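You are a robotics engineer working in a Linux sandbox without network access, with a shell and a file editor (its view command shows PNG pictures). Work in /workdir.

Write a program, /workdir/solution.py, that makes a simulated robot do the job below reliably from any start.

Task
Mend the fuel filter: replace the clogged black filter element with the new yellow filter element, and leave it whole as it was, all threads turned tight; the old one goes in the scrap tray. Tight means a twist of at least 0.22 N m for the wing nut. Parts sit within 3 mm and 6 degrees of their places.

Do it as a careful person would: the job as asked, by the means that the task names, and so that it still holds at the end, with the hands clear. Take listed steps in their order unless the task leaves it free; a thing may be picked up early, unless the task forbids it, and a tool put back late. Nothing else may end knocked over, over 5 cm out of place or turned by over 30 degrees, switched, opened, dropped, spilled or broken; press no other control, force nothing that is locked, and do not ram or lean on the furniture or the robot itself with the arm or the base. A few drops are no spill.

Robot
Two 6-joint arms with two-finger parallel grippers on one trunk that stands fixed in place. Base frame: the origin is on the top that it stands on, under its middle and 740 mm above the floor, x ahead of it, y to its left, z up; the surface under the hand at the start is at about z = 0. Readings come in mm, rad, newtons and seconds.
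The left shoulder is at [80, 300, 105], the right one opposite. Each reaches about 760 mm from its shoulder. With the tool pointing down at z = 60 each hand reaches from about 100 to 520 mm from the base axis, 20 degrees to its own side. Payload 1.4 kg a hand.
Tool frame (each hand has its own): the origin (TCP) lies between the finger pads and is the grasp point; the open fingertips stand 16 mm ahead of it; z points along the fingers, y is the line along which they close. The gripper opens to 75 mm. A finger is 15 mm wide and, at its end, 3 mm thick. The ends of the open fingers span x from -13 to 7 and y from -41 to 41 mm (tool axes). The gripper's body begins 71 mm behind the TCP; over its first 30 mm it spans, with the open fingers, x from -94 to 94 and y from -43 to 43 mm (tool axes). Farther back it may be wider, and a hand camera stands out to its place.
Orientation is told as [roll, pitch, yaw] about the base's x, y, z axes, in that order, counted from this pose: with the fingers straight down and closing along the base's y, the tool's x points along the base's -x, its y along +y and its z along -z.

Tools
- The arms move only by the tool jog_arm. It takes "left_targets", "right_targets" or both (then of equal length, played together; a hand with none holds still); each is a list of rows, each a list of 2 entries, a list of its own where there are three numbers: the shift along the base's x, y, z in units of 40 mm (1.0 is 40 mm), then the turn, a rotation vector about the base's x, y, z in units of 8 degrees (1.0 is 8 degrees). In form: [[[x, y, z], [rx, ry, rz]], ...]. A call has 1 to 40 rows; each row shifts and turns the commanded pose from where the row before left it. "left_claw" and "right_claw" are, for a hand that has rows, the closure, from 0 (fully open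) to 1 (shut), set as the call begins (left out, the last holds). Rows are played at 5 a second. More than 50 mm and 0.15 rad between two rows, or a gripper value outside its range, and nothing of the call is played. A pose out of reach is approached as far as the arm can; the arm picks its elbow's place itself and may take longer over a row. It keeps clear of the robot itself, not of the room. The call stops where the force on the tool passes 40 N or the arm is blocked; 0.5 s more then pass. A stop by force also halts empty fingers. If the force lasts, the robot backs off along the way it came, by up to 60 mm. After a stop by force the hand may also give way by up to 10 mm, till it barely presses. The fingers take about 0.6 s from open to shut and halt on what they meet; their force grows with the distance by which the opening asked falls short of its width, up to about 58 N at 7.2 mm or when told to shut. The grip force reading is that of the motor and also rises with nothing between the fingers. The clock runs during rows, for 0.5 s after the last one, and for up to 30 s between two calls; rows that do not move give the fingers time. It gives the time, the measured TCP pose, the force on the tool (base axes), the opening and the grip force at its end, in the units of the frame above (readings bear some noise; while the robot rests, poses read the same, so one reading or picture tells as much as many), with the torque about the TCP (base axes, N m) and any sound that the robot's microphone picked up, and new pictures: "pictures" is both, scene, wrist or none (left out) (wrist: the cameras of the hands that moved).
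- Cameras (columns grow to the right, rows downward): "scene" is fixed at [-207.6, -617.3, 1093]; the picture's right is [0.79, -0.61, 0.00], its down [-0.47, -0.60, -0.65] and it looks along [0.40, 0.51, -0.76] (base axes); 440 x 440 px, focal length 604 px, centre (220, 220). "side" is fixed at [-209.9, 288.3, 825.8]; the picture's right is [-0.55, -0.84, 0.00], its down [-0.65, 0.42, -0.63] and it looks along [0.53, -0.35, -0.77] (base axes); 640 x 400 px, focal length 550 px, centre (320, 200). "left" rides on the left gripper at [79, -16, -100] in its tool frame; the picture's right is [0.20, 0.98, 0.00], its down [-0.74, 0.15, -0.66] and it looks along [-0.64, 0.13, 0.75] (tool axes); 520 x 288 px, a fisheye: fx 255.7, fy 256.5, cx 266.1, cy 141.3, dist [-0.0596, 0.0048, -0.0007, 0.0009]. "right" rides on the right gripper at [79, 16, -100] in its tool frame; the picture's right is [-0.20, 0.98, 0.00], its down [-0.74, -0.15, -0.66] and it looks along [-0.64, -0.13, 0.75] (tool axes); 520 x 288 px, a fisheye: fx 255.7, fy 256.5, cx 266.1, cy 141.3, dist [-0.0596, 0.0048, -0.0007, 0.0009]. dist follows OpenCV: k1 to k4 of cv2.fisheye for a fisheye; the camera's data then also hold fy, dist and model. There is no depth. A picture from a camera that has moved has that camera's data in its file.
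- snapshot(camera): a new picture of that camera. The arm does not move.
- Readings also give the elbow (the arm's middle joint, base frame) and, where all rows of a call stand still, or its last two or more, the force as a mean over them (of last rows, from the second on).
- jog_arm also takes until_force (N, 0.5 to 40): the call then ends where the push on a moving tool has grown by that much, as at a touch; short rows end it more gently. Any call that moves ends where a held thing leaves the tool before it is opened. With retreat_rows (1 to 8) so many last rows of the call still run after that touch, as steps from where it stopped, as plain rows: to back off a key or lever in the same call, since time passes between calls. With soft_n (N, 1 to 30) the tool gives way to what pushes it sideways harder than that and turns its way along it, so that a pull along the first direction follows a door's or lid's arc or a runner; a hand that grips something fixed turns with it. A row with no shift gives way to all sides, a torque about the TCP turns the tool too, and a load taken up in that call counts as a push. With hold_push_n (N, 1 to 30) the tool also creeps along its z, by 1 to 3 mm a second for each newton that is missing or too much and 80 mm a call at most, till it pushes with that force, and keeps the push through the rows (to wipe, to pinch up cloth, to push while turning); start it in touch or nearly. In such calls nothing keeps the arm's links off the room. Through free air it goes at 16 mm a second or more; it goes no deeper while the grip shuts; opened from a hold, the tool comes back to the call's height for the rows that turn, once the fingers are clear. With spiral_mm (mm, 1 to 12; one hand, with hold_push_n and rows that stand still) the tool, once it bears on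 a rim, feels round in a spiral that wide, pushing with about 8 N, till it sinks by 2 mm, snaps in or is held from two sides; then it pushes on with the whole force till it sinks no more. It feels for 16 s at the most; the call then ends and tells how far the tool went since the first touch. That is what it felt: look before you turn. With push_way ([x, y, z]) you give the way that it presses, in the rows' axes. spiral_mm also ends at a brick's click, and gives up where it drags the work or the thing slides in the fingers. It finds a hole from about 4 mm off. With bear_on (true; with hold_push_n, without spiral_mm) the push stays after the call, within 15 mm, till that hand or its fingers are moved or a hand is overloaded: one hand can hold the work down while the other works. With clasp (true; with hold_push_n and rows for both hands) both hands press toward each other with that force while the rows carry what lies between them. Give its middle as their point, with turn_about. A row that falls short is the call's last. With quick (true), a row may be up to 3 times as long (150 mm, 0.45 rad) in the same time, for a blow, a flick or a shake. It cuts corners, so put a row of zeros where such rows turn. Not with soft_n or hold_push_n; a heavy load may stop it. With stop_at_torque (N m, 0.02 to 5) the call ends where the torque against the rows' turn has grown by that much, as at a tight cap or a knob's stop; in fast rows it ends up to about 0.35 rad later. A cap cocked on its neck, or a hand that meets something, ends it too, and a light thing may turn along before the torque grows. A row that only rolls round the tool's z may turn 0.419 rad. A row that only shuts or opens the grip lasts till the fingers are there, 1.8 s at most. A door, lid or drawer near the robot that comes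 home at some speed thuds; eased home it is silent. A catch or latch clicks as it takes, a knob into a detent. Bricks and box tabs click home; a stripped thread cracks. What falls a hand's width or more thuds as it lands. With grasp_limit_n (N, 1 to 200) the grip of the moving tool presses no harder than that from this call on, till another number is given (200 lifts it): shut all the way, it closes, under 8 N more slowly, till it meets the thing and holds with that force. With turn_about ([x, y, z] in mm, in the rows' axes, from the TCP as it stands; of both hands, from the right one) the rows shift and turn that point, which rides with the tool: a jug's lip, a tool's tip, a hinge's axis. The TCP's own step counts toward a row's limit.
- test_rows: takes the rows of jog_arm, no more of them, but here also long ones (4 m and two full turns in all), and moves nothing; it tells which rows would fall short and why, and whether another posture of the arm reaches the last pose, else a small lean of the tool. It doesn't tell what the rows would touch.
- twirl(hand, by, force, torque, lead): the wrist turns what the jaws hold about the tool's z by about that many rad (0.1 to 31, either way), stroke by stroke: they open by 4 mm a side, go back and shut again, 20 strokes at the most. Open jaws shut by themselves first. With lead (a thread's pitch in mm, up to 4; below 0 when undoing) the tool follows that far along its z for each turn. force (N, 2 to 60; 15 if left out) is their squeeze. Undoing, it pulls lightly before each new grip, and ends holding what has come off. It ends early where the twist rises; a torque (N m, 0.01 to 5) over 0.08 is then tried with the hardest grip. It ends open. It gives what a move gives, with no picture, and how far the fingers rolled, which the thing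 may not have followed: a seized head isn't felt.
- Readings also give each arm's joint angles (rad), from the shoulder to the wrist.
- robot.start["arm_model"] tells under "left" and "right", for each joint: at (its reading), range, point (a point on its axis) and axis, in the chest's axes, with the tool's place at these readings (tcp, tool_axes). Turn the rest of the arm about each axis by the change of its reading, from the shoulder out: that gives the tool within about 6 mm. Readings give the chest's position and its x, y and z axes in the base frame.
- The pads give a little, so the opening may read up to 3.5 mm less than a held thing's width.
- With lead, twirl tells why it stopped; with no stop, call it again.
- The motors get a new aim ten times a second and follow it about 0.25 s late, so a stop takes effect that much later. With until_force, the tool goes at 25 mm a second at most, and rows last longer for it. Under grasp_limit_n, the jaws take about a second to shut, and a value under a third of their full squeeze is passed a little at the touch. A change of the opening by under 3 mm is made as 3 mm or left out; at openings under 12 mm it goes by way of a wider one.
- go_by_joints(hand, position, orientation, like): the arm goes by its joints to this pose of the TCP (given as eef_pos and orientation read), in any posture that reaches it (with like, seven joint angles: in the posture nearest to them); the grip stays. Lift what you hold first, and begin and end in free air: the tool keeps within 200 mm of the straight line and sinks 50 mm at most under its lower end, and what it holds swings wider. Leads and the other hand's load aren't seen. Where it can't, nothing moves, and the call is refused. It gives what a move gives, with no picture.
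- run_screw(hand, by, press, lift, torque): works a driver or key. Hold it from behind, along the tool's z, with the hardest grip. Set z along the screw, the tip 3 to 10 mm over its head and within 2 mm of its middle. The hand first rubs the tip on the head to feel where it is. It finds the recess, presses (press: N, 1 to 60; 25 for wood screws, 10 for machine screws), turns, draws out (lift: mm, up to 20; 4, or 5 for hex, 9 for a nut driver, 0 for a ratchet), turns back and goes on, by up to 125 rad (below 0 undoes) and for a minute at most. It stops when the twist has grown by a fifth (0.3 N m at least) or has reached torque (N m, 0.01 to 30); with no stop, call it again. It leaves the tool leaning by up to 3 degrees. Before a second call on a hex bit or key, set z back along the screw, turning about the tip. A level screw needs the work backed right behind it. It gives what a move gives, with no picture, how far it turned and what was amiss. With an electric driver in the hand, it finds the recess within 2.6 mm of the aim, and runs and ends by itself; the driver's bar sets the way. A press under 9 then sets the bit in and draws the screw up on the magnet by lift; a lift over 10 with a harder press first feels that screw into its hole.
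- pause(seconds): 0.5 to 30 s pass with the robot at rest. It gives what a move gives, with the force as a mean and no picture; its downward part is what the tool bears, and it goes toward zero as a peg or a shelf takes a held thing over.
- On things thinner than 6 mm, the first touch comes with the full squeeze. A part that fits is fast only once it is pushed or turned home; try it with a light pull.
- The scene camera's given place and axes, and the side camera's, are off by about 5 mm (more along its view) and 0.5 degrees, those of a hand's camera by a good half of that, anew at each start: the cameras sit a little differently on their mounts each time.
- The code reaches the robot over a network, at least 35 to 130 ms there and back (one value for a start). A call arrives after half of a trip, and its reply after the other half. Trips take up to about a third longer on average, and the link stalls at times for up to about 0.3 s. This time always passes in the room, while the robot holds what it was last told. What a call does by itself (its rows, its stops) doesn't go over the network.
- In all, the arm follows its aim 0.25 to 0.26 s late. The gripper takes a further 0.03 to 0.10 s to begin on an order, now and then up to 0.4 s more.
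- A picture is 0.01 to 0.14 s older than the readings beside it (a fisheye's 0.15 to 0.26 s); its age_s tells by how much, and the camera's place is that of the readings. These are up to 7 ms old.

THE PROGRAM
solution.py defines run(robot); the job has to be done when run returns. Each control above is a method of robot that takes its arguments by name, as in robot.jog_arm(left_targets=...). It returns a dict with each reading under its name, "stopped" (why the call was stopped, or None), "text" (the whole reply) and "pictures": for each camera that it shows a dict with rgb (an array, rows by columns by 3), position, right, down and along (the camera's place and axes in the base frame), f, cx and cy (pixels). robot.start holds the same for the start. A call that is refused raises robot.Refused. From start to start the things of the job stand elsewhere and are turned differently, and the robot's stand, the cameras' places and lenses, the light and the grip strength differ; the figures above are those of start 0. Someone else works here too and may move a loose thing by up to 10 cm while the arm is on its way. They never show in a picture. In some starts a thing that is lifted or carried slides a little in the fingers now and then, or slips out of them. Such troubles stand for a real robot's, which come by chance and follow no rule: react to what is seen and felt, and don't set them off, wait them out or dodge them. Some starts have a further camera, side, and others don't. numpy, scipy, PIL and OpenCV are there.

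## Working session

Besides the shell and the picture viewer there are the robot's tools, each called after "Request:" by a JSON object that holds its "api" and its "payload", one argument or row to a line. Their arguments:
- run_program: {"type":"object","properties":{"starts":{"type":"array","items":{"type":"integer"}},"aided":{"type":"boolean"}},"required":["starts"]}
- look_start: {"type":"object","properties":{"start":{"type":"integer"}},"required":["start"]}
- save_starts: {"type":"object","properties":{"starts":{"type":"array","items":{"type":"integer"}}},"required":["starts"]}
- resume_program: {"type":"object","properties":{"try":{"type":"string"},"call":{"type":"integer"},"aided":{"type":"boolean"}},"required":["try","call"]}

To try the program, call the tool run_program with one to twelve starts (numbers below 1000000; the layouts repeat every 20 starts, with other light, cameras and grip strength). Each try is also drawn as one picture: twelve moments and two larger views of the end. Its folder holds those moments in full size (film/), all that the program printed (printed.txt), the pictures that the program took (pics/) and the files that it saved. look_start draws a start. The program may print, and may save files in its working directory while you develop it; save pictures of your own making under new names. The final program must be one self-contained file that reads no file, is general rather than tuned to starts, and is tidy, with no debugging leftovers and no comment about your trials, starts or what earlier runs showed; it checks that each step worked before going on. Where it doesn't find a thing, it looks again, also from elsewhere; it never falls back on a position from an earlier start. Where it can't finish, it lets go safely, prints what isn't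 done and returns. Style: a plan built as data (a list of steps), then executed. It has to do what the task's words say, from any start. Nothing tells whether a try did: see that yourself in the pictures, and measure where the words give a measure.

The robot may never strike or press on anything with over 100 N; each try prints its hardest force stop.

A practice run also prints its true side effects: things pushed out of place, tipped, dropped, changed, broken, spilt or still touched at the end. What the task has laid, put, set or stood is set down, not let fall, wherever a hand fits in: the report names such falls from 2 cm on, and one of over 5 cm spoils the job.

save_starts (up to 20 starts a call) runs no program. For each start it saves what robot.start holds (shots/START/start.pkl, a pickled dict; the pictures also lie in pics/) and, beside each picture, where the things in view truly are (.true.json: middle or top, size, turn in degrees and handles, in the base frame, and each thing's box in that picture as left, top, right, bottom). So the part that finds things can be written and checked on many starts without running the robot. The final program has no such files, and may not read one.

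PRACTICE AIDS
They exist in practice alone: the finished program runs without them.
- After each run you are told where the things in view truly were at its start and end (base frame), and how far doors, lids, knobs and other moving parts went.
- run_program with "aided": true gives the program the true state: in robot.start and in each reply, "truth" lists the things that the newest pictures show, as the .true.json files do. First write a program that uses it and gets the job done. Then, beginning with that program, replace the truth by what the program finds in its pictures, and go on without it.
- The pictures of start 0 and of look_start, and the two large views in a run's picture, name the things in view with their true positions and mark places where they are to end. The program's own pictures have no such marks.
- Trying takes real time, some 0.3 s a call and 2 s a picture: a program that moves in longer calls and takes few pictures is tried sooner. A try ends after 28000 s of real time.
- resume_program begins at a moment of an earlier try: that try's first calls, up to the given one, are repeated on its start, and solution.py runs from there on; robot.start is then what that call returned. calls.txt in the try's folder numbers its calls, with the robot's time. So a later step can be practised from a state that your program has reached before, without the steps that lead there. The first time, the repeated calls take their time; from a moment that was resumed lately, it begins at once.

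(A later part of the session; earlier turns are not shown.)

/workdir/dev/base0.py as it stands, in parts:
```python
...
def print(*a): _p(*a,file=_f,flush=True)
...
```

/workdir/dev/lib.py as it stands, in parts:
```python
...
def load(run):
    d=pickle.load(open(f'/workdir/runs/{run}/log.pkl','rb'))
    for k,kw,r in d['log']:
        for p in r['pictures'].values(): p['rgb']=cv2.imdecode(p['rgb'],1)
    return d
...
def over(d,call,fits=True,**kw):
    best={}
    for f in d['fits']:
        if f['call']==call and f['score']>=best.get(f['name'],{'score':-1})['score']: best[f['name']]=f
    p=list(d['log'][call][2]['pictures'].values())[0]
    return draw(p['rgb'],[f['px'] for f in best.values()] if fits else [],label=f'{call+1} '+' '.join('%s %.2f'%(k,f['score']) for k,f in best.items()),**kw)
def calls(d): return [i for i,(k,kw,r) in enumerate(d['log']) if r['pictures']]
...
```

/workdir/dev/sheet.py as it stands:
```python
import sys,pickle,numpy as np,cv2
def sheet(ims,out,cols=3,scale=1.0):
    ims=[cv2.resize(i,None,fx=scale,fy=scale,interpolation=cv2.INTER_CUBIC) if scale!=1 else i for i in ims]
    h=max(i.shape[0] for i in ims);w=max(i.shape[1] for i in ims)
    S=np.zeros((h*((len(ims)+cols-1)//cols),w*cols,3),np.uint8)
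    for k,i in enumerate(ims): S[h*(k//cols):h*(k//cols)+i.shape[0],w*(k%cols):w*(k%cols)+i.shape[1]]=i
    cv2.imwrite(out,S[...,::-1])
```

```bash
cd /workdir && ls . src dev runs && cat mk.sh && cat src/10_geom.py src/20_shapes.py src/25_parts.py
```

```text
.:
__pycache__
dev
dump.py
kin.py
mk.sh
pics
runs
shots
solution.py
src
start0

dev:
ba.pkl
base0.py
e1.py
e2.py
hook.py
lib.py
mount.pkl
sheet.py
t1.py
t2.py
t3.py
t4.py
t5.py
v0.py
v1.py

runs:
002_start0
003_start0
003_start13
003_start2
003_start9
004_start12
005_start0
006_start0

src:
10_geom.py
20_shapes.py
25_parts.py
30_vision.py
40_arm.py
#!/bin/sh
# mk.sh exp.py : library + logging + experiment
cd /workdir; cat src/[1-8]*.py dev/hook.py $1 > solution.py; python3 -m py_compile solution.py
"""Replace the element of a fuel filter.

The filter is a stack on one stud: element, spring, lid, washer, wing nut. The parts are found by
fitting their outlines to the pictures. The filter's bolted base serves as the reference from which
each arm learns how far its hand truly is from where it is read. Lengths are in mm, angles in rad.
"""
from collections import namedtuple

import cv2
import numpy as np
from scipy.spatial import ConvexHull
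from scipy.spatial.transform import Rotation

# ---------------------------------------------------------------------------------------- geometry

DEG = np.pi / 180
UP = np.array([0.0, 0.0, 1.0])
FINGERS_DOWN = np.diag([-1.0, 1.0, -1.0])
inv = np.linalg.inv
norm = np.linalg.norm


class Trouble(Exception):
    """A step could not be done."""


def turn(vector):
    return cv2.Rodrigues(np.asarray(vector, float))[0]


def turn_vector(matrix):
    return Rotation.from_matrix(matrix[:3, :3]).as_rotvec()


def frame(origin=(0, 0, 0), axes=None):
    pose = np.eye(4)
    pose[:3, 3] = origin
    if axes is not None:
        pose[:3, :3] = axes
    return pose


def upright(origin, yaw=0.0):
    return frame(origin, turn(yaw * UP))


def carry(pose, points):
    return np.asarray(points, float) @ pose[:3, :3].T + pose[:3, 3]


def raised(pose, height):
    return frame(height * UP) @ pose


def motion(step, pivot):
    """The rigid motion that turns about pivot by step[3:] and shifts by step[:3]."""
    axes = turn(step[3:])
    return frame(pivot - axes @ pivot + step[:3], axes)


def step_between(a, b):
    """The shift and turn that take pose a to pose b."""
    return np.r_[b[:3, 3] - a[:3, 3], turn_vector(b[:3, :3] @ a[:3, :3].T)]


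def wrapped(angle, period=2 * np.pi):
    return (angle + period / 2) % period - period / 2


def yaw_of(pose):
    return np.arctan2(pose[1, 0], pose[0, 0])


def tilt_of(pose):
    return np.arccos(np.clip(pose[2, 2], -1, 1))


def spread(*sigmas):
    return np.diag(np.square(np.maximum(sigmas, 1e-5)))


# ------------------------------------------------------------------------------------------ shapes

def segment(a, b, count):
    """Points along a straight edge, and their tangents."""
    a, b = np.asarray(a, float), np.asarray(b, float)
    share = (np.arange(count) + 0.5) / count
    return a + np.outer(share, b - a), np.tile((b - a) / norm(b - a), (count, 1))


class Lathe:
    """A solid of revolution, given by its (radius, height) profile from the bottom up."""

    def __init__(self, profile, rings=(), plain=()):
        self.profile = np.array(profile, float)
        self.rings = []
        for radius, z in [p for i, p in enumerate(profile) if i not in plain] + list(rings):
            a = np.linspace(0, 2 * np.pi, 72 if radius > 18 else 36 if radius > 7 else 20, endpoint=False)
            self.rings.append((np.c_[radius * np.cos(a), radius * np.sin(a), 0 * a + z],
                               np.c_[-np.sin(a), np.cos(a), 0 * a]))

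    def edges(self, eye):
        found = list(self.rings)
        for (r0, z0), (r1, z1) in zip(self.profile[:-1], self.profile[1:]):
            if z1 - z0 < 3:
                continue
            cosine = (r0 + (r1 - r0) * (eye[2] - z0) / (z1 - z0)) / max(norm(eye[:2]), 1e-6)
            for side in (-1, 1) if abs(cosine) < 1 else ():
                a = np.arctan2(eye[1], eye[0]) + side * np.arccos(cosine)
                out = np.array([np.cos(a), np.sin(a)])
                found.append(segment([*r0 * out, z0], [*r1 * out, z1], int(2 + (z1 - z0) / 3)))
        return found

    def hides(self, points, eye, skin=0.12):
        ray = eye - points
        rise = np.where(abs(ray[:, 2]) < 1e-6, 1e-6, ray[:, 2])
        hidden = np.zeros(len(points), bool)
        for (r0, z0), (r1, z1) in zip(self.profile[:-1], self.profile[1:]):
            if z1 - z0 < 2 * skin:
                continue
            ends = (np.array([[z0 + 0.01], [z1 - 0.01]]) - points[:, 2]) / rise
            first, last = np.maximum(ends.min(0), 0), np.minimum(ends.max(0), 1)
            slope = (r1 - r0) / (z1 - z0)
            radius, growth = r0 - skin + slope * (points[:, 2] - z0), slope * rise
            a = (ray[:, :2] ** 2).sum(1) - growth ** 2
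            b = (points * ray)[:, :2].sum(1) - radius * growth
            c = (points[:, :2] ** 2).sum(1) - radius ** 2
            t = np.stack([first, last, np.clip(-b / np.maximum(a, 1e-9), first, last)])
            hidden |= (first < last) & ((a * t * t + 2 * b * t + c).min(0) < 0)
        return hidden


class Hull:
    """A convex solid; lines names the edges that show, as (corner, corner, number of points)."""

    def __init__(self, corners, lines=()):
        self.faces = np.unique(ConvexHull(corners).equations.round(6), axis=0)
        self.lines = [segment(corners[i], corners[j], count) for i, j, count in lines]

    def edges(self, eye):
        return self.lines

    def hides(self, points, eye, skin=0.1):
        outside = points @ self.faces[:, :3].T + self.faces[:, 3] + skin
        rate = (eye - points) @ self.faces[:, :3].T
        t = -outside / np.where(abs(rate) < 1e-9, 1e-9, rate)
        return np.where(rate < 0, t, 0).max(1).clip(0) < np.where(rate >= 0, t, 1).min(1).clip(None, 1)


class Lines:
    """Edges that hide nothing."""

    def __init__(self, lines):
        self.lines = lines

    def edges(self, eye):
        return self.lines

    def hides(self, points, eye):
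        return np.zeros(len(points), bool)


class Placed:
    """A whole shape at a pose, as one solid of a larger shape."""

    def __init__(self, shape, pose):
        self.shape, self.pose, self.back = shape, pose, inv(pose)

    def edges(self, eye):
        return [(carry(self.pose, points), tangents @ self.pose[:3, :3].T)
                for solid in self.shape for points, tangents in solid.edges(carry(self.back, eye))]

    def hides(self, points, eye):
        return np.any([solid.hides(carry(self.back, points), carry(self.back, eye)) for solid in self.shape], 0)


def box(low, high):
    return Hull([(x, y, z) for x in (low[0], high[0]) for y in (low[1], high[1]) for z in (low[2], high[2])])


def prism(outline, z0, z1, count, with_foot=False):
    n = len(outline)
    lines = [(k + i, k + (i + 1) % n, count) for k in ((0, n) if with_foot else (n,)) for i in range(n)]
    return Hull([(*p, z) for z in (z0, z1) for p in outline], lines)


def hexagon(x, y, radius):
    return [(x + radius * np.cos(a), y + radius * np.sin(a)) for a in np.arange(6) * np.pi / 3]


def finger_outline(opening, eye):
    """The fingers' outline, in the tool frame, as the hand's own camera sees it."""
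    corners = np.array([(6.6, 0.1, 16), (7.15, 0.95, -20), (6.6, 2.83, 16), (6.85, 7.5, -11),
                        (6.87, 25.7, -55), (-6.8, 0.1, 16), (-53, 2.15, -40)])
    lines = []
    for side in (-1, 1):
        at = (corners + [0, opening / 2, 0]) * [1, side, 1]
        inner = [(0, 5, 5), (5, 6, 16)] if side * eye[1] < opening / 2 else [(0, 1, 12)]
        lines += [segment(at[i], at[j], n) for i, j, n in [(0, 2, 4), (2, 3, 12), (3, 4, 16)] + inner]
    return [Lines(lines)]


def finger_bodies(opening):
    """What the fingers hide, with a small margin."""
    tip = [(x, y, 17) for x in (-7.5, 7.5) for y in (-0.7, 3.8)]
    knee = [(x, y, -11) for x in (-31, 7.5) for y in (-0.3, 8.5)]
    root = [(x, y, -75) for x in (-84, 7.5) for y in (0, 35)]
    return [Hull((np.array(piece) + [0, opening / 2, 0]) * [1, side, 1])
            for side in (-1, 1) for piece in (tip + knee, knee + root)]


def wing(side):
    outline = [(8.3, 3.5), (12, 3.5), (14, 5.5), (20.2, 14.5), (19, 19), (16, 21.2), (12, 19.5), (8.3, 13.5)]
    corners = [(side * x, y, z) for y in (-1.8, 1.8) for x, z in outline]
    lines = [(k + i, k + i + 1, n) for k in (0, 8) for i, n in enumerate((2, 2, 7, 3, 3, 3, 4))]
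    return Hull(corners, lines + [(i, i + 8, 2) for i in (3, 4, 5)])


CORNERS = ((1, 1), (-1, 1), (-1, -1), (1, -1))
STUD_TOP = 122.0
BASE = ([prism([(59.8 * a, 49.8 * b) for a, b in CORNERS], 0, 9.8, 30, with_foot=True)]
        + [prism(hexagon(48.4 * a, 38.6 * b, 7.15), 9.8, 15.4, 2) for a, b in CORNERS]
        + [Lathe([(32.75, 9.8), (32.75, 44)]),
           Lathe([(3.9, 44), (3.9, STUD_TOP)], plain=[0])]
        + [box((30 * side, -10, 15), (46 * side, 10, 35)) for side in (-1, 1)]
        + [box((46 * side, -6, 19), (60 * side, 6, 31)) for side in (-1, 1)])

# shape: stands on z = 0; seat: the height of its foot in the whole filter; width: between the fingers;
# hold: how far over its foot the fingertips take it
Kind = namedtuple("Kind", "shape radius height seat width hold")
ELEMENT = Kind([Lathe([(27, 0), (27, 50)], rings=[(5.5, 50)])], 27, 50, 16, 54, 33)
KINDS = {
    "old element": ELEMENT,
    "new element": ELEMENT,
    "spring": Kind([Lathe([(8, 0), (8, 20)])], 8, 20, 66, 16, 5),
    "lid": Kind([Lathe([(34, 0), (34, 3.7), (32.6, 3.7), (32.6, 34.7), (27.1, 44), (12.5, 45.1), (12.5, 57)],
                       rings=[(5, 57)], plain=[2])], 34, 57, 44, 25, 47),
    "washer": Kind([Lathe([(11.5, 0), (11.5, 8.2)], rings=[(5, 8.2)])], 11.5, 8.2, 101, 22.6, 1.5),
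    "wing nut": Kind([Lathe([(8.75, 0), (8.75, 12.4)], rings=[(4.9, 12.4)]), wing(1), wing(-1)],
                     20.5, 21, 109.2, 17.5, 2),
}
```

```bash
cd /workdir && cat src/30_vision.py src/40_arm.py
```

```text
# ------------------------------------------------------------------------------------------ vision

Fit = namedtuple("Fit", "pose step information score count")


class View:
    """One picture with the pose of its camera. screens lists the (shape, pose) of what blocks it."""

    def __init__(self, picture, pose=None, screens=()):
        self.lens = picture
        self.pose = self.given_pose(picture) if pose is None else pose
        self.screens = list(screens)
        self.rgb = cv2.GaussianBlur(picture["rgb"].astype(np.float32), (0, 0), 0.6)
        self.rgb *= 190 / max(np.percentile(self.rgb, 95), 60)
        self.slopes = [cv2.Scharr(self.rgb, -1, *order) / 32 for order in ((1, 0), (0, 1))]
        self.focal = np.array([picture["f"], picture.get("fy", picture["f"])])
        self.centre = np.array([picture["cx"], picture["cy"]]) - 0.5
        self.fisheye = picture.get("model") == "fisheye"

    @staticmethod
    def given_pose(picture):
        u, _, v = np.linalg.svd(np.array([picture["right"], picture["down"], picture["along"]]).T)
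        return frame(picture["position"], u @ v)

    def pixels(self, points):
        p = (points - self.pose[:3, 3]) @ self.pose[:3, :3]
        if self.fisheye:
            off_axis = np.maximum(np.hypot(p[..., 0], p[..., 1]), 1e-9)
            angle = np.arctan2(off_axis, p[..., 2])
            scale = angle * np.polyval([*self.lens["dist"][::-1], 1], angle ** 2) / off_axis
        else:
            scale = 1 / np.maximum(p[..., 2], 1)
        return self.centre + self.focal * p[..., :2] * scale[..., None]

    def contains(self, pixels):
        size = np.array(self.rgb.shape[1::-1])
        inside = ((pixels > 2) & (pixels < size - 3)).all(-1)
        return inside & (norm(pixels - self.centre, axis=-1) < 0.97 * self.focal[0]) if self.fisheye else inside

    def screened(self, points, screens=()):
        hidden = np.zeros(len(points), bool)
        for shape, pose in [*self.screens, *screens]:
            back = inv(pose)
            local, eye = carry(back, points), carry(back, self.pose[:3, 3])
            for solid in shape:
                hidden |= solid.hides(local, eye)
        return hidden

    @staticmethod
    def sample(image, pixels, method=cv2.INTER_LINEAR):
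        return cv2.remap(image, np.clip(pixels, -9, 2000).astype(np.float32), None, method)

    def outline(self, shape, pose, screens=(), whole=False):
        """The edge points of a shape that the camera can see: in space, in pixels, and their normals."""
        eye = carry(inv(pose), self.pose[:3, 3])
        points, tangents = (np.vstack(a) for a in zip(*[e for solid in shape for e in solid.edges(eye)]))
        seen = ~np.any([solid.hides(points, eye) for solid in shape], axis=0)
        points, tangents = carry(pose, points[seen]), tangents[seen] @ pose[:3, :3].T
        pixels = self.pixels(points)
        along = self.pixels(points + 0.1 * tangents) - pixels
        normals = along[:, ::-1] * [-1, 1] / (norm(along, axis=1, keepdims=True) + 1e-9)
        seen = slice(None) if whole else self.contains(pixels) & ~self.screened(points, screens)
        return points[seen], pixels[seen], normals[seen]

    def contrast(self, pixels, normals, method=cv2.INTER_LINEAR):
        """How strong an edge with each point's normal is at that point's trial pixels."""
        gx, gy = (self.sample(s, pixels, method) for s in self.slopes)
        nx, ny = normals[:, None, :1], normals[:, None, 1:]
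        across = np.sqrt(np.square(gx * nx + gy * ny).mean(-1))
        along = np.sqrt(np.square(gy * nx - gx * ny).mean(-1))
        return across, along

    def nearest_edges(self, pixels, normals, reach):
        """For each point, the distance along its normal to the likeliest edge, and a weight."""
        offsets = np.arange(-reach - 0.5, reach + 0.51, 0.5)
        g, along = self.contrast(pixels[:, None] + normals[:, None] * offsets[:, None], normals, cv2.INTER_CUBIC)
        peak = (g[:, 1:-1] >= g[:, :-2]) & (g[:, 1:-1] > g[:, 2:]) & (g > 1.3 * along)[:, 1:-1]
        best = (np.sqrt(g[:, 1:-1]) * peak * np.exp(-0.72 * (offsets[1:-1] / reach) ** 2)).argmax(1)
        rows = np.arange(len(pixels))
        a, b, c = (g[rows, best + k] for k in range(3))
        found = peak[rows, best]
        fine = found * 0.25 * (a - c) / np.minimum(a - 2 * b + c, -1e-6)
        return offsets[best + 1] + fine, found * b * b / (b * b + 9)

    def match(self, points, normals, shifts, screens=()):
        """How well an outline lies on edges when it is shifted in space by each of shifts."""
        moved = points[:, None] + shifts
        pixels = self.pixels(moved)
        across, along = self.contrast(pixels, normals)
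        edge = np.maximum(across - along, 0)
        seen = self.contains(pixels)
        return (seen * edge / (edge + 4)).sum(0) / np.maximum(seen.sum(0), 0.7 * len(points))

    def refine(self, shape, pose, prior, pivot, screens, step, reaches):
        stiffness = inv(prior)
        for reach in reaches:
            points, pixels, normals = self.outline(shape, motion(step, pivot) @ pose, screens)
            if len(points) < 12:
                return Fit(pose, np.zeros(6), np.zeros((6, 6)), 0.0, 0)
            gap, weight = self.nearest_edges(pixels, normals, reach)
            pull = np.stack([((self.pixels(points + 0.01 * e) - pixels) * normals).sum(1) * 100
                             for e in np.eye(3)], 1)
            slope = np.c_[pull, np.cross(points - pivot - step[:3], pull)]
            change = np.zeros(6)
            for _ in range(4):
                trust = 2 * weight / (1 + ((gap - slope @ change) / max(0.35, reach / 5)) ** 2)
                information = slope.T @ (slope * trust[:, None])
                change = np.linalg.solve(information + stiffness, slope.T @ (trust * gap) - stiffness @ step)
            step = step + change
        score = (weight * np.exp(-2 * (gap - slope @ change) ** 2)).mean()
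        return Fit(motion(step, pivot) @ pose, step, information, score, len(points))

    def fit(self, shape, pose, prior, pivot=None, screens=(), tries=3):
        """Fit a shape to the picture, starting from a pose whose error has the covariance prior."""
        pivot = pose[:3, 3] if pivot is None else pivot
        points, pixels, normals = self.outline(shape, pose, screens)
        if len(points) < 12:
            return Fit(pose, np.zeros(6), np.zeros((6, 6)), 0.0, 0)
        middle = points.mean(0)
        pull = (self.pixels(middle + np.eye(3)) - self.pixels(middle)).T
        slope = np.c_[pull, np.cross(middle - pivot, pull)]
        blur = slope @ prior @ slope.T + 0.05 * np.eye(2)
        span = int(min(3.5 * np.sqrt(blur.diagonal().max()), 40))
        grid = np.mgrid[-span:span + 1, -span:span + 1].reshape(2, -1).T
        rarity = (grid @ inv(blur) * grid).sum(1)
        grid, rarity = grid[rarity < 13], rarity[rarity < 13]
        few = slice(None, None, 1 + len(points) // 200)
        across, along = self.contrast(pixels[few, None] + grid, normals[few])
        edge = np.maximum(across - along, 0)
        merit = (edge / (edge + 4)).mean(0) - 0.003 * rarity
        fits = []
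        while len(fits) < tries and merit.max() > 0:
            shift = grid[merit.argmax()]
            merit[(norm(grid - shift, axis=1) < 4) | (merit < 0.75 * merit.max())] = 0
            start = prior @ slope.T @ inv(blur) @ shift
            reaches = (6, 5, 4, 3, 3, 2, 2, 1.5, 1.5) if span > 12 else (3, 2, 2, 1.5, 1.5)
            fits.append(self.refine(shape, pose, prior, pivot, screens, start, reaches))
        if not fits:
            return Fit(pose, np.zeros(6), np.zeros((6, 6)), 0.0, len(points))
        return max(fits, key=lambda f: f.score - 0.003 * f.step @ inv(prior) @ f.step)


# --------------------------------------------------------------------------------------------- arm

FULL_OPENING = 75.0
FINGERTIP = np.array([0.0, 0.0, 16.0])
HAND_WEIGHT_AT = np.array([-40.0, 0.0, -110.0])
STILL = [[0.0, 0.0, 0.0], [0.0, 0.0, 0.0]]


def hand_pose(tips, yaw, lean=0.0):
    """The tool pose with the fingertips at tips, facing yaw, the fingers leaning ahead by lean."""
    axes = turn(yaw * UP) @ turn([0, -lean, 0]) @ FINGERS_DOWN
    return frame(np.asarray(tips, float) - axes @ FINGERTIP, axes)


class Arm:
    """One arm, moved in true poses. It keeps a running estimate of the errors of its readings:
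    joint zeros (6), sag under weight (4), the pose of its foot (6) and of its fingers (6)."""

    def __init__(self, robot, side):
        self.robot, self.side = robot, side
        model = robot.start["arm_model"][side]
        self.used = [i for i, axis in enumerate(model["axis"]) if any(axis)]
        self.zero, self.limits, self.points, self.axes = (
            np.array(model[key], float)[self.used] for key in ("at", "range", "point", "axis"))
        self.axes /= norm(self.axes, axis=1, keepdims=True)
        self.chest = frame(robot.start["chest position"], np.transpose(robot.start["chest axes"]))
        self.tool = frame(model["tcp"], Rotation.from_matrix(np.transpose(model["tool_axes"])).as_matrix())
        self.foot = carry(self.chest, self.points[0]) * [1, 1, 0]
        self.errors = np.r_[np.zeros(6), np.array([0.35, 0.85, 1, 1]) * DEG, np.zeros(12)]
        self.doubt = spread(*np.array([0.5, 0.8, 0.8, 3, 1.5, 2.5, 0.4, 0.3, 2, 2]) * DEG,
                            8, 6, 4, 0.8 * DEG, 0.8 * DEG, 1 * DEG, 0.4, 0.4, 1, *[0.2 * DEG] * 3)
        self.mount = np.eye(4)
        self.reply, self.joints, self.read, self.opening = None, None, None, None
        self.take_in(robot.start)
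        self.aim = self.read
        self.home = self.pose
        self.mount = inv(self.read) @ View.given_pose(robot.start["pictures"][side])

    def take_in(self, reply):
        self.reply = reply
        self.joints = np.array(self.reading("joint angles"))[self.used]
        axes = Rotation.from_euler("xyz", self.reading("orientation")).as_matrix() @ FINGERS_DOWN
        self.read = frame(self.reading("eef_pos"), axes)
        self.opening = self.reading("gripper_width")

    def reading(self, name):
        return self.reply[f"{self.side}_{name}"]

    def forward(self, joints):
        """The tool pose as it is read at these joint angles, and its Jacobian."""
        pose, points, axes = self.chest, [], []
        for point, axis, angle in zip(self.points, self.axes, joints - self.zero):
            points.append(carry(pose, point))
            axes.append(pose[:3, :3] @ axis)
            pose = pose @ motion(np.r_[0, 0, 0, axis * angle], point)
        pose = pose @ self.tool
        return pose, np.c_[np.cross(axes, pose[:3, 3] - points), axes].T

    def truly(self, joints):
        """The true tool pose at these joint angles, and its Jacobian by the errors."""
        pose, slope = self.forward(joints)
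        load = -(slope[:3].T + np.cross(slope[3:].T, pose[:3, :3] @ HAND_WEIGHT_AT))[1:5, 2] / 300
        e = self.errors
        pose, slope = self.forward(joints + e[:6] + np.r_[0, e[6:10] * load, 0])
        pose = motion(e[10:16], self.foot) @ pose @ frame(e[16:19], turn(e[19:]))
        by_foot = np.eye(6)
        by_foot[:3, 3:] = np.cross(np.eye(3), pose[:3, 3] - self.foot).T
        return pose, np.c_[slope, slope[:, 1:5] * load, by_foot, np.kron(np.eye(2), pose[:3, :3])]

    @property
    def pose(self):
        return self.truly(self.joints)[0] @ inv(self.forward(self.joints)[0]) @ self.read

    def bearing(self, point):
        return np.arctan2(point[1] - self.foot[1], point[0] - self.foot[0])

    def solve(self, pose, joints=None):
        """The joint angles for a true pose, or None."""
        if joints is None:
            bearing = self.bearing(pose[:3, 3])
            roll = wrapped(yaw_of(pose) + np.pi - bearing)
            joints = np.array([bearing * self.axes[0, 2], 0.3, 1.5, 1.2, np.pi / 2, roll * self.axes[0, 2]])
        for _ in range(15):
            now, slope = self.truly(joints)
            miss = step_between(now, pose)
            if norm(miss * [1, 1, 1, 200, 200, 200]) < 0.03:
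                return joints
            change = np.linalg.lstsq(slope[:, :6], miss, rcond=None)[0]
            joints = joints + change / max(1, abs(change).max() / 0.5)
        return None

    def reaches(self, pose, margin=0.03):
        joints = self.solve(pose)
        return (joints is not None and joints[2] > 0.6
                and (joints > self.limits[:, 0] + margin).all() and (joints < self.limits[:, 1] - margin).all())

    def jog(self, steps, opening=None, **options):
        """Play steps (shift in mm, turn in rad). Returns whether they all ran as given."""
        if opening is not None:
            options[f"{self.side}_claw"] = float(np.clip(1 - opening / FULL_OPENING, 0, 1))
        for first in range(0, len(steps), 40):
            batch = np.array(steps[first:first + 40], float)
            rows = [[(s[:3] / 40).tolist(), (s[3:] / (8 * DEG)).tolist()] for s in batch]
            self.take_in(self.robot.jog_arm(**{f"{self.side}_targets": rows}, **options))
            for step in batch:
                self.aim = motion(step, self.aim[:3, 3]) @ self.aim
            cut_short = self.reply["stopped"] or "out of reach" in self.reply["text"]
            if cut_short or "hold_push_n" in options or "soft_n" in options:
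                self.aim = self.read
            if cut_short:
                return False
        return True

    def move(self, *poses, pace=20.0, swing=0.12, rest=1, **options):
        """Go through true poses on straight lines, by at most pace mm and swing rad a row."""
        steps, last = [], self.aim
        for pose in poses:
            joints = self.solve(pose)
            if joints is None:
                raise Trouble(f"the {self.side} hand does not reach {pose[:3, 3].round()}")
            aim = self.forward(joints)[0]
            step = step_between(last, aim)
            count = int(max(norm(step[:3]) / pace, norm(step[3:]) / swing)) + 1
            steps += [step / count] * count
            last = aim
        return self.jog(steps + [np.zeros(6)] * rest, **options)

    def nudge(self, step, size=2.0):
        """A small, exact step. It ends in a shrinking circle, which frees the joints from their friction."""
        share = np.arange(8) / 8
        circle = size * (1 - share) * np.exp(4j * np.pi * share)
        offsets = np.c_[circle.real, circle.imag, np.zeros((8, 4))]
        return self.jog(list(np.diff(np.vstack([np.zeros(6), step + offsets, step, step]), axis=0)))

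    def grip(self, opening, force=200):
        self.jog([np.zeros(6)] * 2, opening=opening, grasp_limit_n=force)

    def look(self):
        """A picture from the hand's camera, taken at rest."""
        self.jog([np.zeros(6)], pictures="wrist")
        pose = self.pose
        view = View(self.reply["pictures"][self.side], pose @ self.mount, [(finger_bodies(self.opening), pose)])
        return view

    def find_fingers(self, view, prior):
        """Correct the camera's place on the hand by the fingers' outline. Returns the doubt left."""
        own = View(view.lens, self.mount)
        fit = own.fit(finger_outline(self.opening, self.mount[:3, 3]), np.eye(4), prior, self.mount[:3, 3])
        if fit.score < 0.5:
            return prior
        self.mount = inv(fit.pose) @ self.mount
        return inv(inv(prior) + fit.information)

    def find_self(self, view, shape, pose, screens=(), learn=True):
        """Correct a view's pose by a fixed shape that it shows, and learn from that."""
        hand, slope = self.pose, self.truly(self.joints)[1]
        play = (slope[:, :6] @ spread(*np.array([0.09, 0.04, 0.04, 0.06, 0.08, 0.1]) * DEG) @ slope[:, :6].T
                + spread(0.2, 0.2, 0.2, *[0.05 * DEG] * 3))
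        prior = slope @ self.doubt @ slope.T + play
        fit = view.fit(shape, pose, prior, hand[:3, 3], screens)
        if fit.score < 0.3 or fit.count < 40:
            return fit
        correction = inv(motion(fit.step, hand[:3, 3]))
        view.pose = correction @ view.pose
        view.screens = [(body, correction @ at) for body, at in view.screens]
        if learn:
            gain = self.doubt @ slope.T @ inv(prior)
            for _ in range(2):
                self.errors = self.errors + gain @ step_between(self.pose, correction @ hand)
                if norm(fit.step[3:]) < DEG:
                    break
            self.doubt = self.doubt - gain @ (prior - inv(inv(prior) + fit.information)) @ gain.T
        return fit
```

```bash
cd /workdir && cat dev/hook.py dev/lib.py dev/e2.py
```

```text
# ---- development logging
import pickle as _pk, traceback as _tb, time as _tm
np.set_printoptions(precision=2, suppress=True, linewidth=200)
_out = open("out.txt", "w"); LOG = []; FITS = []; TRUTH = {}
def note(*a): print(f"[{len(LOG)}]", *a, file=_out, flush=True)
class Spy:
    def __init__(s, robot):
        s.r = robot; s.start = robot.start; s.Refused = robot.Refused
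        TRUTH.update({t['name']: t for t in robot.start.get('truth', [])})
    def __getattr__(s, k):
        def call(**kw):
            r = getattr(s.r, k)(**kw)
            TRUTH.update({t['name']: t for t in r.get('truth', [])})
            for p in r['pictures'].values(): p['call'] = len(LOG)
            LOG.append((k, kw, r))
            extra = [l for l in r['text'].split('\n') if not l.startswith(('left_', 'right_', 'chest', 'clock', 'left joints', 'right joints'))]
            if extra and k != 'snapshot': note('   >>', str(extra)[:330])
            return r
        return call
_fit = View.fit
def _fit_logged(self, shape, pose, prior, pivot=None, screens=(), **kw):
    f = _fit(self, shape, pose, prior, pivot, screens, **kw)
    name = next((n for n, k in KINDS.items() if k.shape is shape), 'base' if len(shape) > 8 else 'other')
    FITS.append(dict(call=self.lens.get('call'), fish=self.fisheye, size=self.rgb.shape, name=name, cam=self.pose.copy(), pose0=pose, prior=prior, pivot=pivot, pose=f.pose, score=f.score, count=f.count,
                     px=self.outline(shape, f.pose, screens)[1].astype(np.float32)))
    return f
View.fit = _fit_logged
def tr(name):
    t = TRUTH.get(name)
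    return t and (t['centre'], t['yaw'], t['tilt'])
def dg(s): return np.r_[s[:3], s[3:] / DEG]
def _save(robot):
    for k, kw, r in LOG:
        r.pop('text', None)
        for p in r['pictures'].values(): p['rgb'] = cv2.imencode('.png', p['rgb'])[1]
    _pk.dump(dict(start=robot.start, log=LOG, fits=FITS), open('log.pkl', 'wb'))
def run(robot):
    t0 = _tm.process_time()
    try: main(Spy(robot))
    except Exception: note(_tb.format_exc()); print(_tb.format_exc()[-600:])
    finally: note('cpu', _tm.process_time() - t0); _save(robot)
import glob,pickle,sys,os
exec(''.join(open(f).read() for f in sorted(glob.glob('/workdir/src/[1-8]*.py'))))
sys.path.insert(0,'/workdir/dev')
from sheet import sheet
np.set_printoptions(precision=2,suppress=True,linewidth=200)
def load(run):
    d=pickle.load(open(f'/workdir/runs/{run}/log.pkl','rb'))
    for k,kw,r in d['log']:
        for p in r['pictures'].values(): p['rgb']=cv2.imdecode(p['rgb'],1)
    return d
def pic(d,call,fish=True):
    if call is None: return d['start']['pictures']['scene']
    return [p for p in d['log'][call][2]['pictures'].values() if ('dist' in p)==fish][0]
def draw(rgb,us,box=(150,0,400,190),k=2.4,label=''):
    im=cv2.resize(rgb[box[1]:box[3],box[0]:box[2]],None,fx=k,fy=k,interpolation=cv2.INTER_CUBIC)
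    im=np.clip(im*max(1,220/np.percentile(im,98)),0,255).astype(np.uint8)
    for u,col in zip(us,[(255,0,255),(0,255,255),(0,255,0),(255,128,0)]*5):
        for p in (u-box[:2]+.5)*k-.5: cv2.circle(im,(int(round(p[0])),int(round(p[1]))),1 if k>3 else 0,col,-1)
    cv2.putText(im,label,(4,14),0,.5,(0,0,0),3);cv2.putText(im,label,(4,14),0,.5,(255,255,0),1)
    return im
def over(d,call,fits=True,**kw):
    best={}
    for f in d['fits']:
        if f['call']==call and f['score']>=best.get(f['name'],{'score':-1})['score']: best[f['name']]=f
    p=list(d['log'][call][2]['pictures'].values())[0]
    return draw(p['rgb'],[f['px'] for f in best.values()] if fits else [],label=f'{call+1} '+' '.join('%s %.2f'%(k,f['score']) for k,f in best.items()),**kw)
def calls(d): return [i for i,(k,kw,r) in enumerate(d['log']) if r['pictures']]
def dg(s): return np.r_[s[:3], s[3:] / DEG]
class X: pass
def setup(robot):
    s=X();t=TRUTH['filter lid'];s.F=upright([*t['centre'][:2],0],t['yaw']*DEG);s.c=c=s.F[:3,3]
    s.a=a=Arm(robot,'left' if c[1]>0 else 'right');s.az=az=a.bearing(c);s.u=u=np.array([np.cos(az),np.sin(az),0])
    s.on=['lid','washer'];s.P={k:raised(s.F,KINDS[k].seat) for k in KINDS}
    a.move(hand_pose(a.foot+[220,0,150],0,.05))
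    a.move(hand_pose(c-110*u+150*UP,az,.05))
    pr=spread(3,3,3,*[.3*DEG]*3)
    for w in (75,25,55):
        a.grip(w);v=a.look();pr=a.find_fingers(v,pr)
    for dr,z,y,l in ((-60,150,0,.05),(0,165,0,.2),(0,142,1.4,.1),(0,142,-1.4,.1),(0,142,0,.1)):
        a.move(hand_pose(c+dr*u+z*UP,az+y,l));see(s,'wing nut')
    return s
def fixed(s): return BASE+[Placed(KINDS[k].shape,frame(KINDS[k].seat*UP)) for k in s.on]
def see(s,k,pr=(.3,.3,1,.01,.01,.1)):
    v=s.a.look();K=KINDS[k];W=fixed(s);f=s.a.find_self(v,W,s.F,[(K.shape,s.P[k])])
    g=max([v.fit(K.shape,s.P[k]@upright([0,0,0],y),spread(*pr),screens=[(W,s.F)]) for y in (np.arange(-3,4)*.17 if k=='wing nut' else [0])],key=lambda f:f.score)
    note(k,dg(f.step),'%.2f'%f.score,'at',g.pose[:3,3]-s.c,'%.1f %.1f %.2f'%(yaw_of(g.pose)/DEG,tilt_of(g.pose)/DEG,g.score),tr(k))
    s.P[k]=upright([*s.c[:2],g.pose[2,3]],yaw_of(g.pose))
    return v
def st(a,tag): note(tag,a.opening,dg(step_between(a.aim,a.read)),a.reading('contact_force'),a.reading('wrist_torque'))
def down(s,k,xy,lean,hold):
    a=s.a;az=a.bearing(xy)
    a.move(hand_pose([*xy,carry(a.pose,FINGERTIP)[2]],az,lean));a.move(hand_pose([*xy,hold+8],az,lean));a.look()
    for z in np.arange(4,-5.1,-1.5):
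        a.move(hand_pose([*xy,hold+z],az,lean),rest=3);note('  down',z,'%.1f'%(carry(a.pose,FINGERTIP)[2]-hold),a.reading('mean force'))
    a.move(hand_pose([*xy,hold],az,lean));a.grip(KINDS[k].width+20);a.look()
    a.move(hand_pose([*xy,hold+40],az,lean));a.look();note(tr(k))
    a.move(hand_pose([*xy,150],az,lean),hand_pose(s.c+150*UP,s.az,lean))
def main(robot):
    s=setup(robot);a=s.a;c=s.c;az=s.az;lean=.06
    for k in range(26):
        nut=s.P['wing nut']
        y0=az+wrapped(yaw_of(nut)-az+.5,np.pi)-.5;y1=az+np.pi/2
        z=nut[2,3]+2.5
        now=az+wrapped(yaw_of(a.pose)+np.pi-az)
        a.move(*[hand_pose(c+(z if k else 142)*UP,y,lean) for y in np.linspace(now,y0,10)[1:]],opening=58,swing=.4,quick=True)
        if not k: a.move(hand_pose(c+z*UP,y0,lean),pace=8)
        a.grip(0,200 if k==0 else 30)
        ys=np.linspace(y0,y1,25)[1:]
        a.move(*[hand_pose(c+(z+(y-y0)/2/np.pi*1.25)*UP,y,lean) for y in ys],swing=.145)
        s.P['wing nut']=upright(nut[:3,3]+.6*UP,yaw_of(nut)+y1-y0)
        if nut[2,3]>116:
            z0=a.read[2,3];a.jog([np.r_[0,0,2,0,0,0]]*3+[np.zeros(6)]*2);up=a.read[2,3]-z0;note('pull',up,a.reading('mean force'))
            if up>3.5: break
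            a.jog([np.r_[0,0,-2,0,0,0]]*3)
        a.grip(58);see(s,'wing nut')
    s.P['wing nut']=raised(s.P['wing nut'],up);see(s,'wing nut',(1,1,2,.03,.03,.1))
    a.move(hand_pose(c+135*UP,y1,lean),hand_pose(c+135*UP,az,lean));a.look()
    down(s,'wing nut',[170,150],lean,2.5)
    s.on=['lid']
    for k,xy,lean in (('washer',[220,220],.06),('lid',[230,330],.2)):
        K=KINDS[k]
        a.move(hand_pose(c+(K.seat+K.hold+1)*UP,az,lean),opening=45,pace=10);a.nudge(np.zeros(6));see(s,k)
        a.grip(0,25);st(a,'grip');see(s,k)
        a.move(hand_pose(c+(128+K.hold)*UP,az,lean),pace=5);st(a,'lift');s.P[k]=raised(s.F,127);see(s,k,(2,2,2,.05,.05,0))
        down(s,k,xy,lean,K.hold+1);s.on=[]
    for dr,z,y,l in ((-60,150,0,.05),(0,135,0,.05),(0,135,1.4,.05),(0,135,-1.4,.05),(0,135,0,.05),(0,100,0,.05),(-50,100,0,.3),(-30,80,0,.75),(-30,105,0,.75),(-60,150,0,.05)):
        a.move(hand_pose(c+dr*s.u+z*UP,az+y,l),opening=75);see(s,'old element',(.5,.5,3,.01,.01,0))
    note([t for t in TRUTH.values() if abs(t.get('centre',[0,0])[1]-c[1])<10])
    _pk.dump((a.errors,a.doubt,a.mount),open('state.pkl','wb'))
```

```bash
cd /workdir && cat dev/sheet.py; cat > dev/t6.py <<'E'
exec(open('/workdir/dev/lib.py').read())
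d=load('006_start0')
cs=calls(d);print(cs)
ims=[over(d,c,fits=False,box=(150,0,400,230),k=1.6) for c in cs if c>=148]
sheet(ims,'/tmp/a.png',4,1)
E
python3 dev/t6.py; tail -n 3 runs/006_start0/out.txt | cut -c1-2500
```

```text
import sys,pickle,numpy as np,cv2
def sheet(ims,out,cols=3,scale=1.0):
    ims=[cv2.resize(i,None,fx=scale,fy=scale,interpolation=cv2.INTER_CUBIC) if scale!=1 else i for i in ims]
    h=max(i.shape[0] for i in ims);w=max(i.shape[1] for i in ims)
    S=np.zeros((h*((len(ims)+cols-1)//cols),w*cols,3),np.uint8)
    for k,i in enumerate(ims): S[h*(k//cols):h*(k//cols)+i.shape[0],w*(k%cols):w*(k%cols)+i.shape[1]]=i
    cv2.imwrite(out,S[...,::-1])
[3, 5, 7, 9, 11, 13, 15, 17, 23, 28, 33, 38, 43, 48, 53, 58, 63, 68, 73, 78, 83, 85, 88, 98, 100, 104, 106, 108, 111, 121, 123, 127, 129, 131, 134, 144, 146, 149, 151, 153, 155, 157, 159, 161, 163, 165, 167]
[168] old element [-0.23 -0.54  0.11 -0.1  -0.   -0.07] 0.42 at [ 0.04  0.03 17.64] -87.0 0.1 0.57 None
[168] [{'name': 'clogged black filter element', 'centre': [248.0, 41.0, 43.0], 'size': [54.0, 54.0, 50.0], 'yaw': -87.0, 'tilt': 0, 'foot_top_z': [18.0, 68.0]}, {'name': 'element spring', 'centre': [248.0, 41.0, 76.0], 'size': [18.0, 18.0, 16.0], 'yaw': -87.0, 'tilt': 0, 'foot_top_z': [68.0, 84.0]}]
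[168] cpu 6.114533262999999
```

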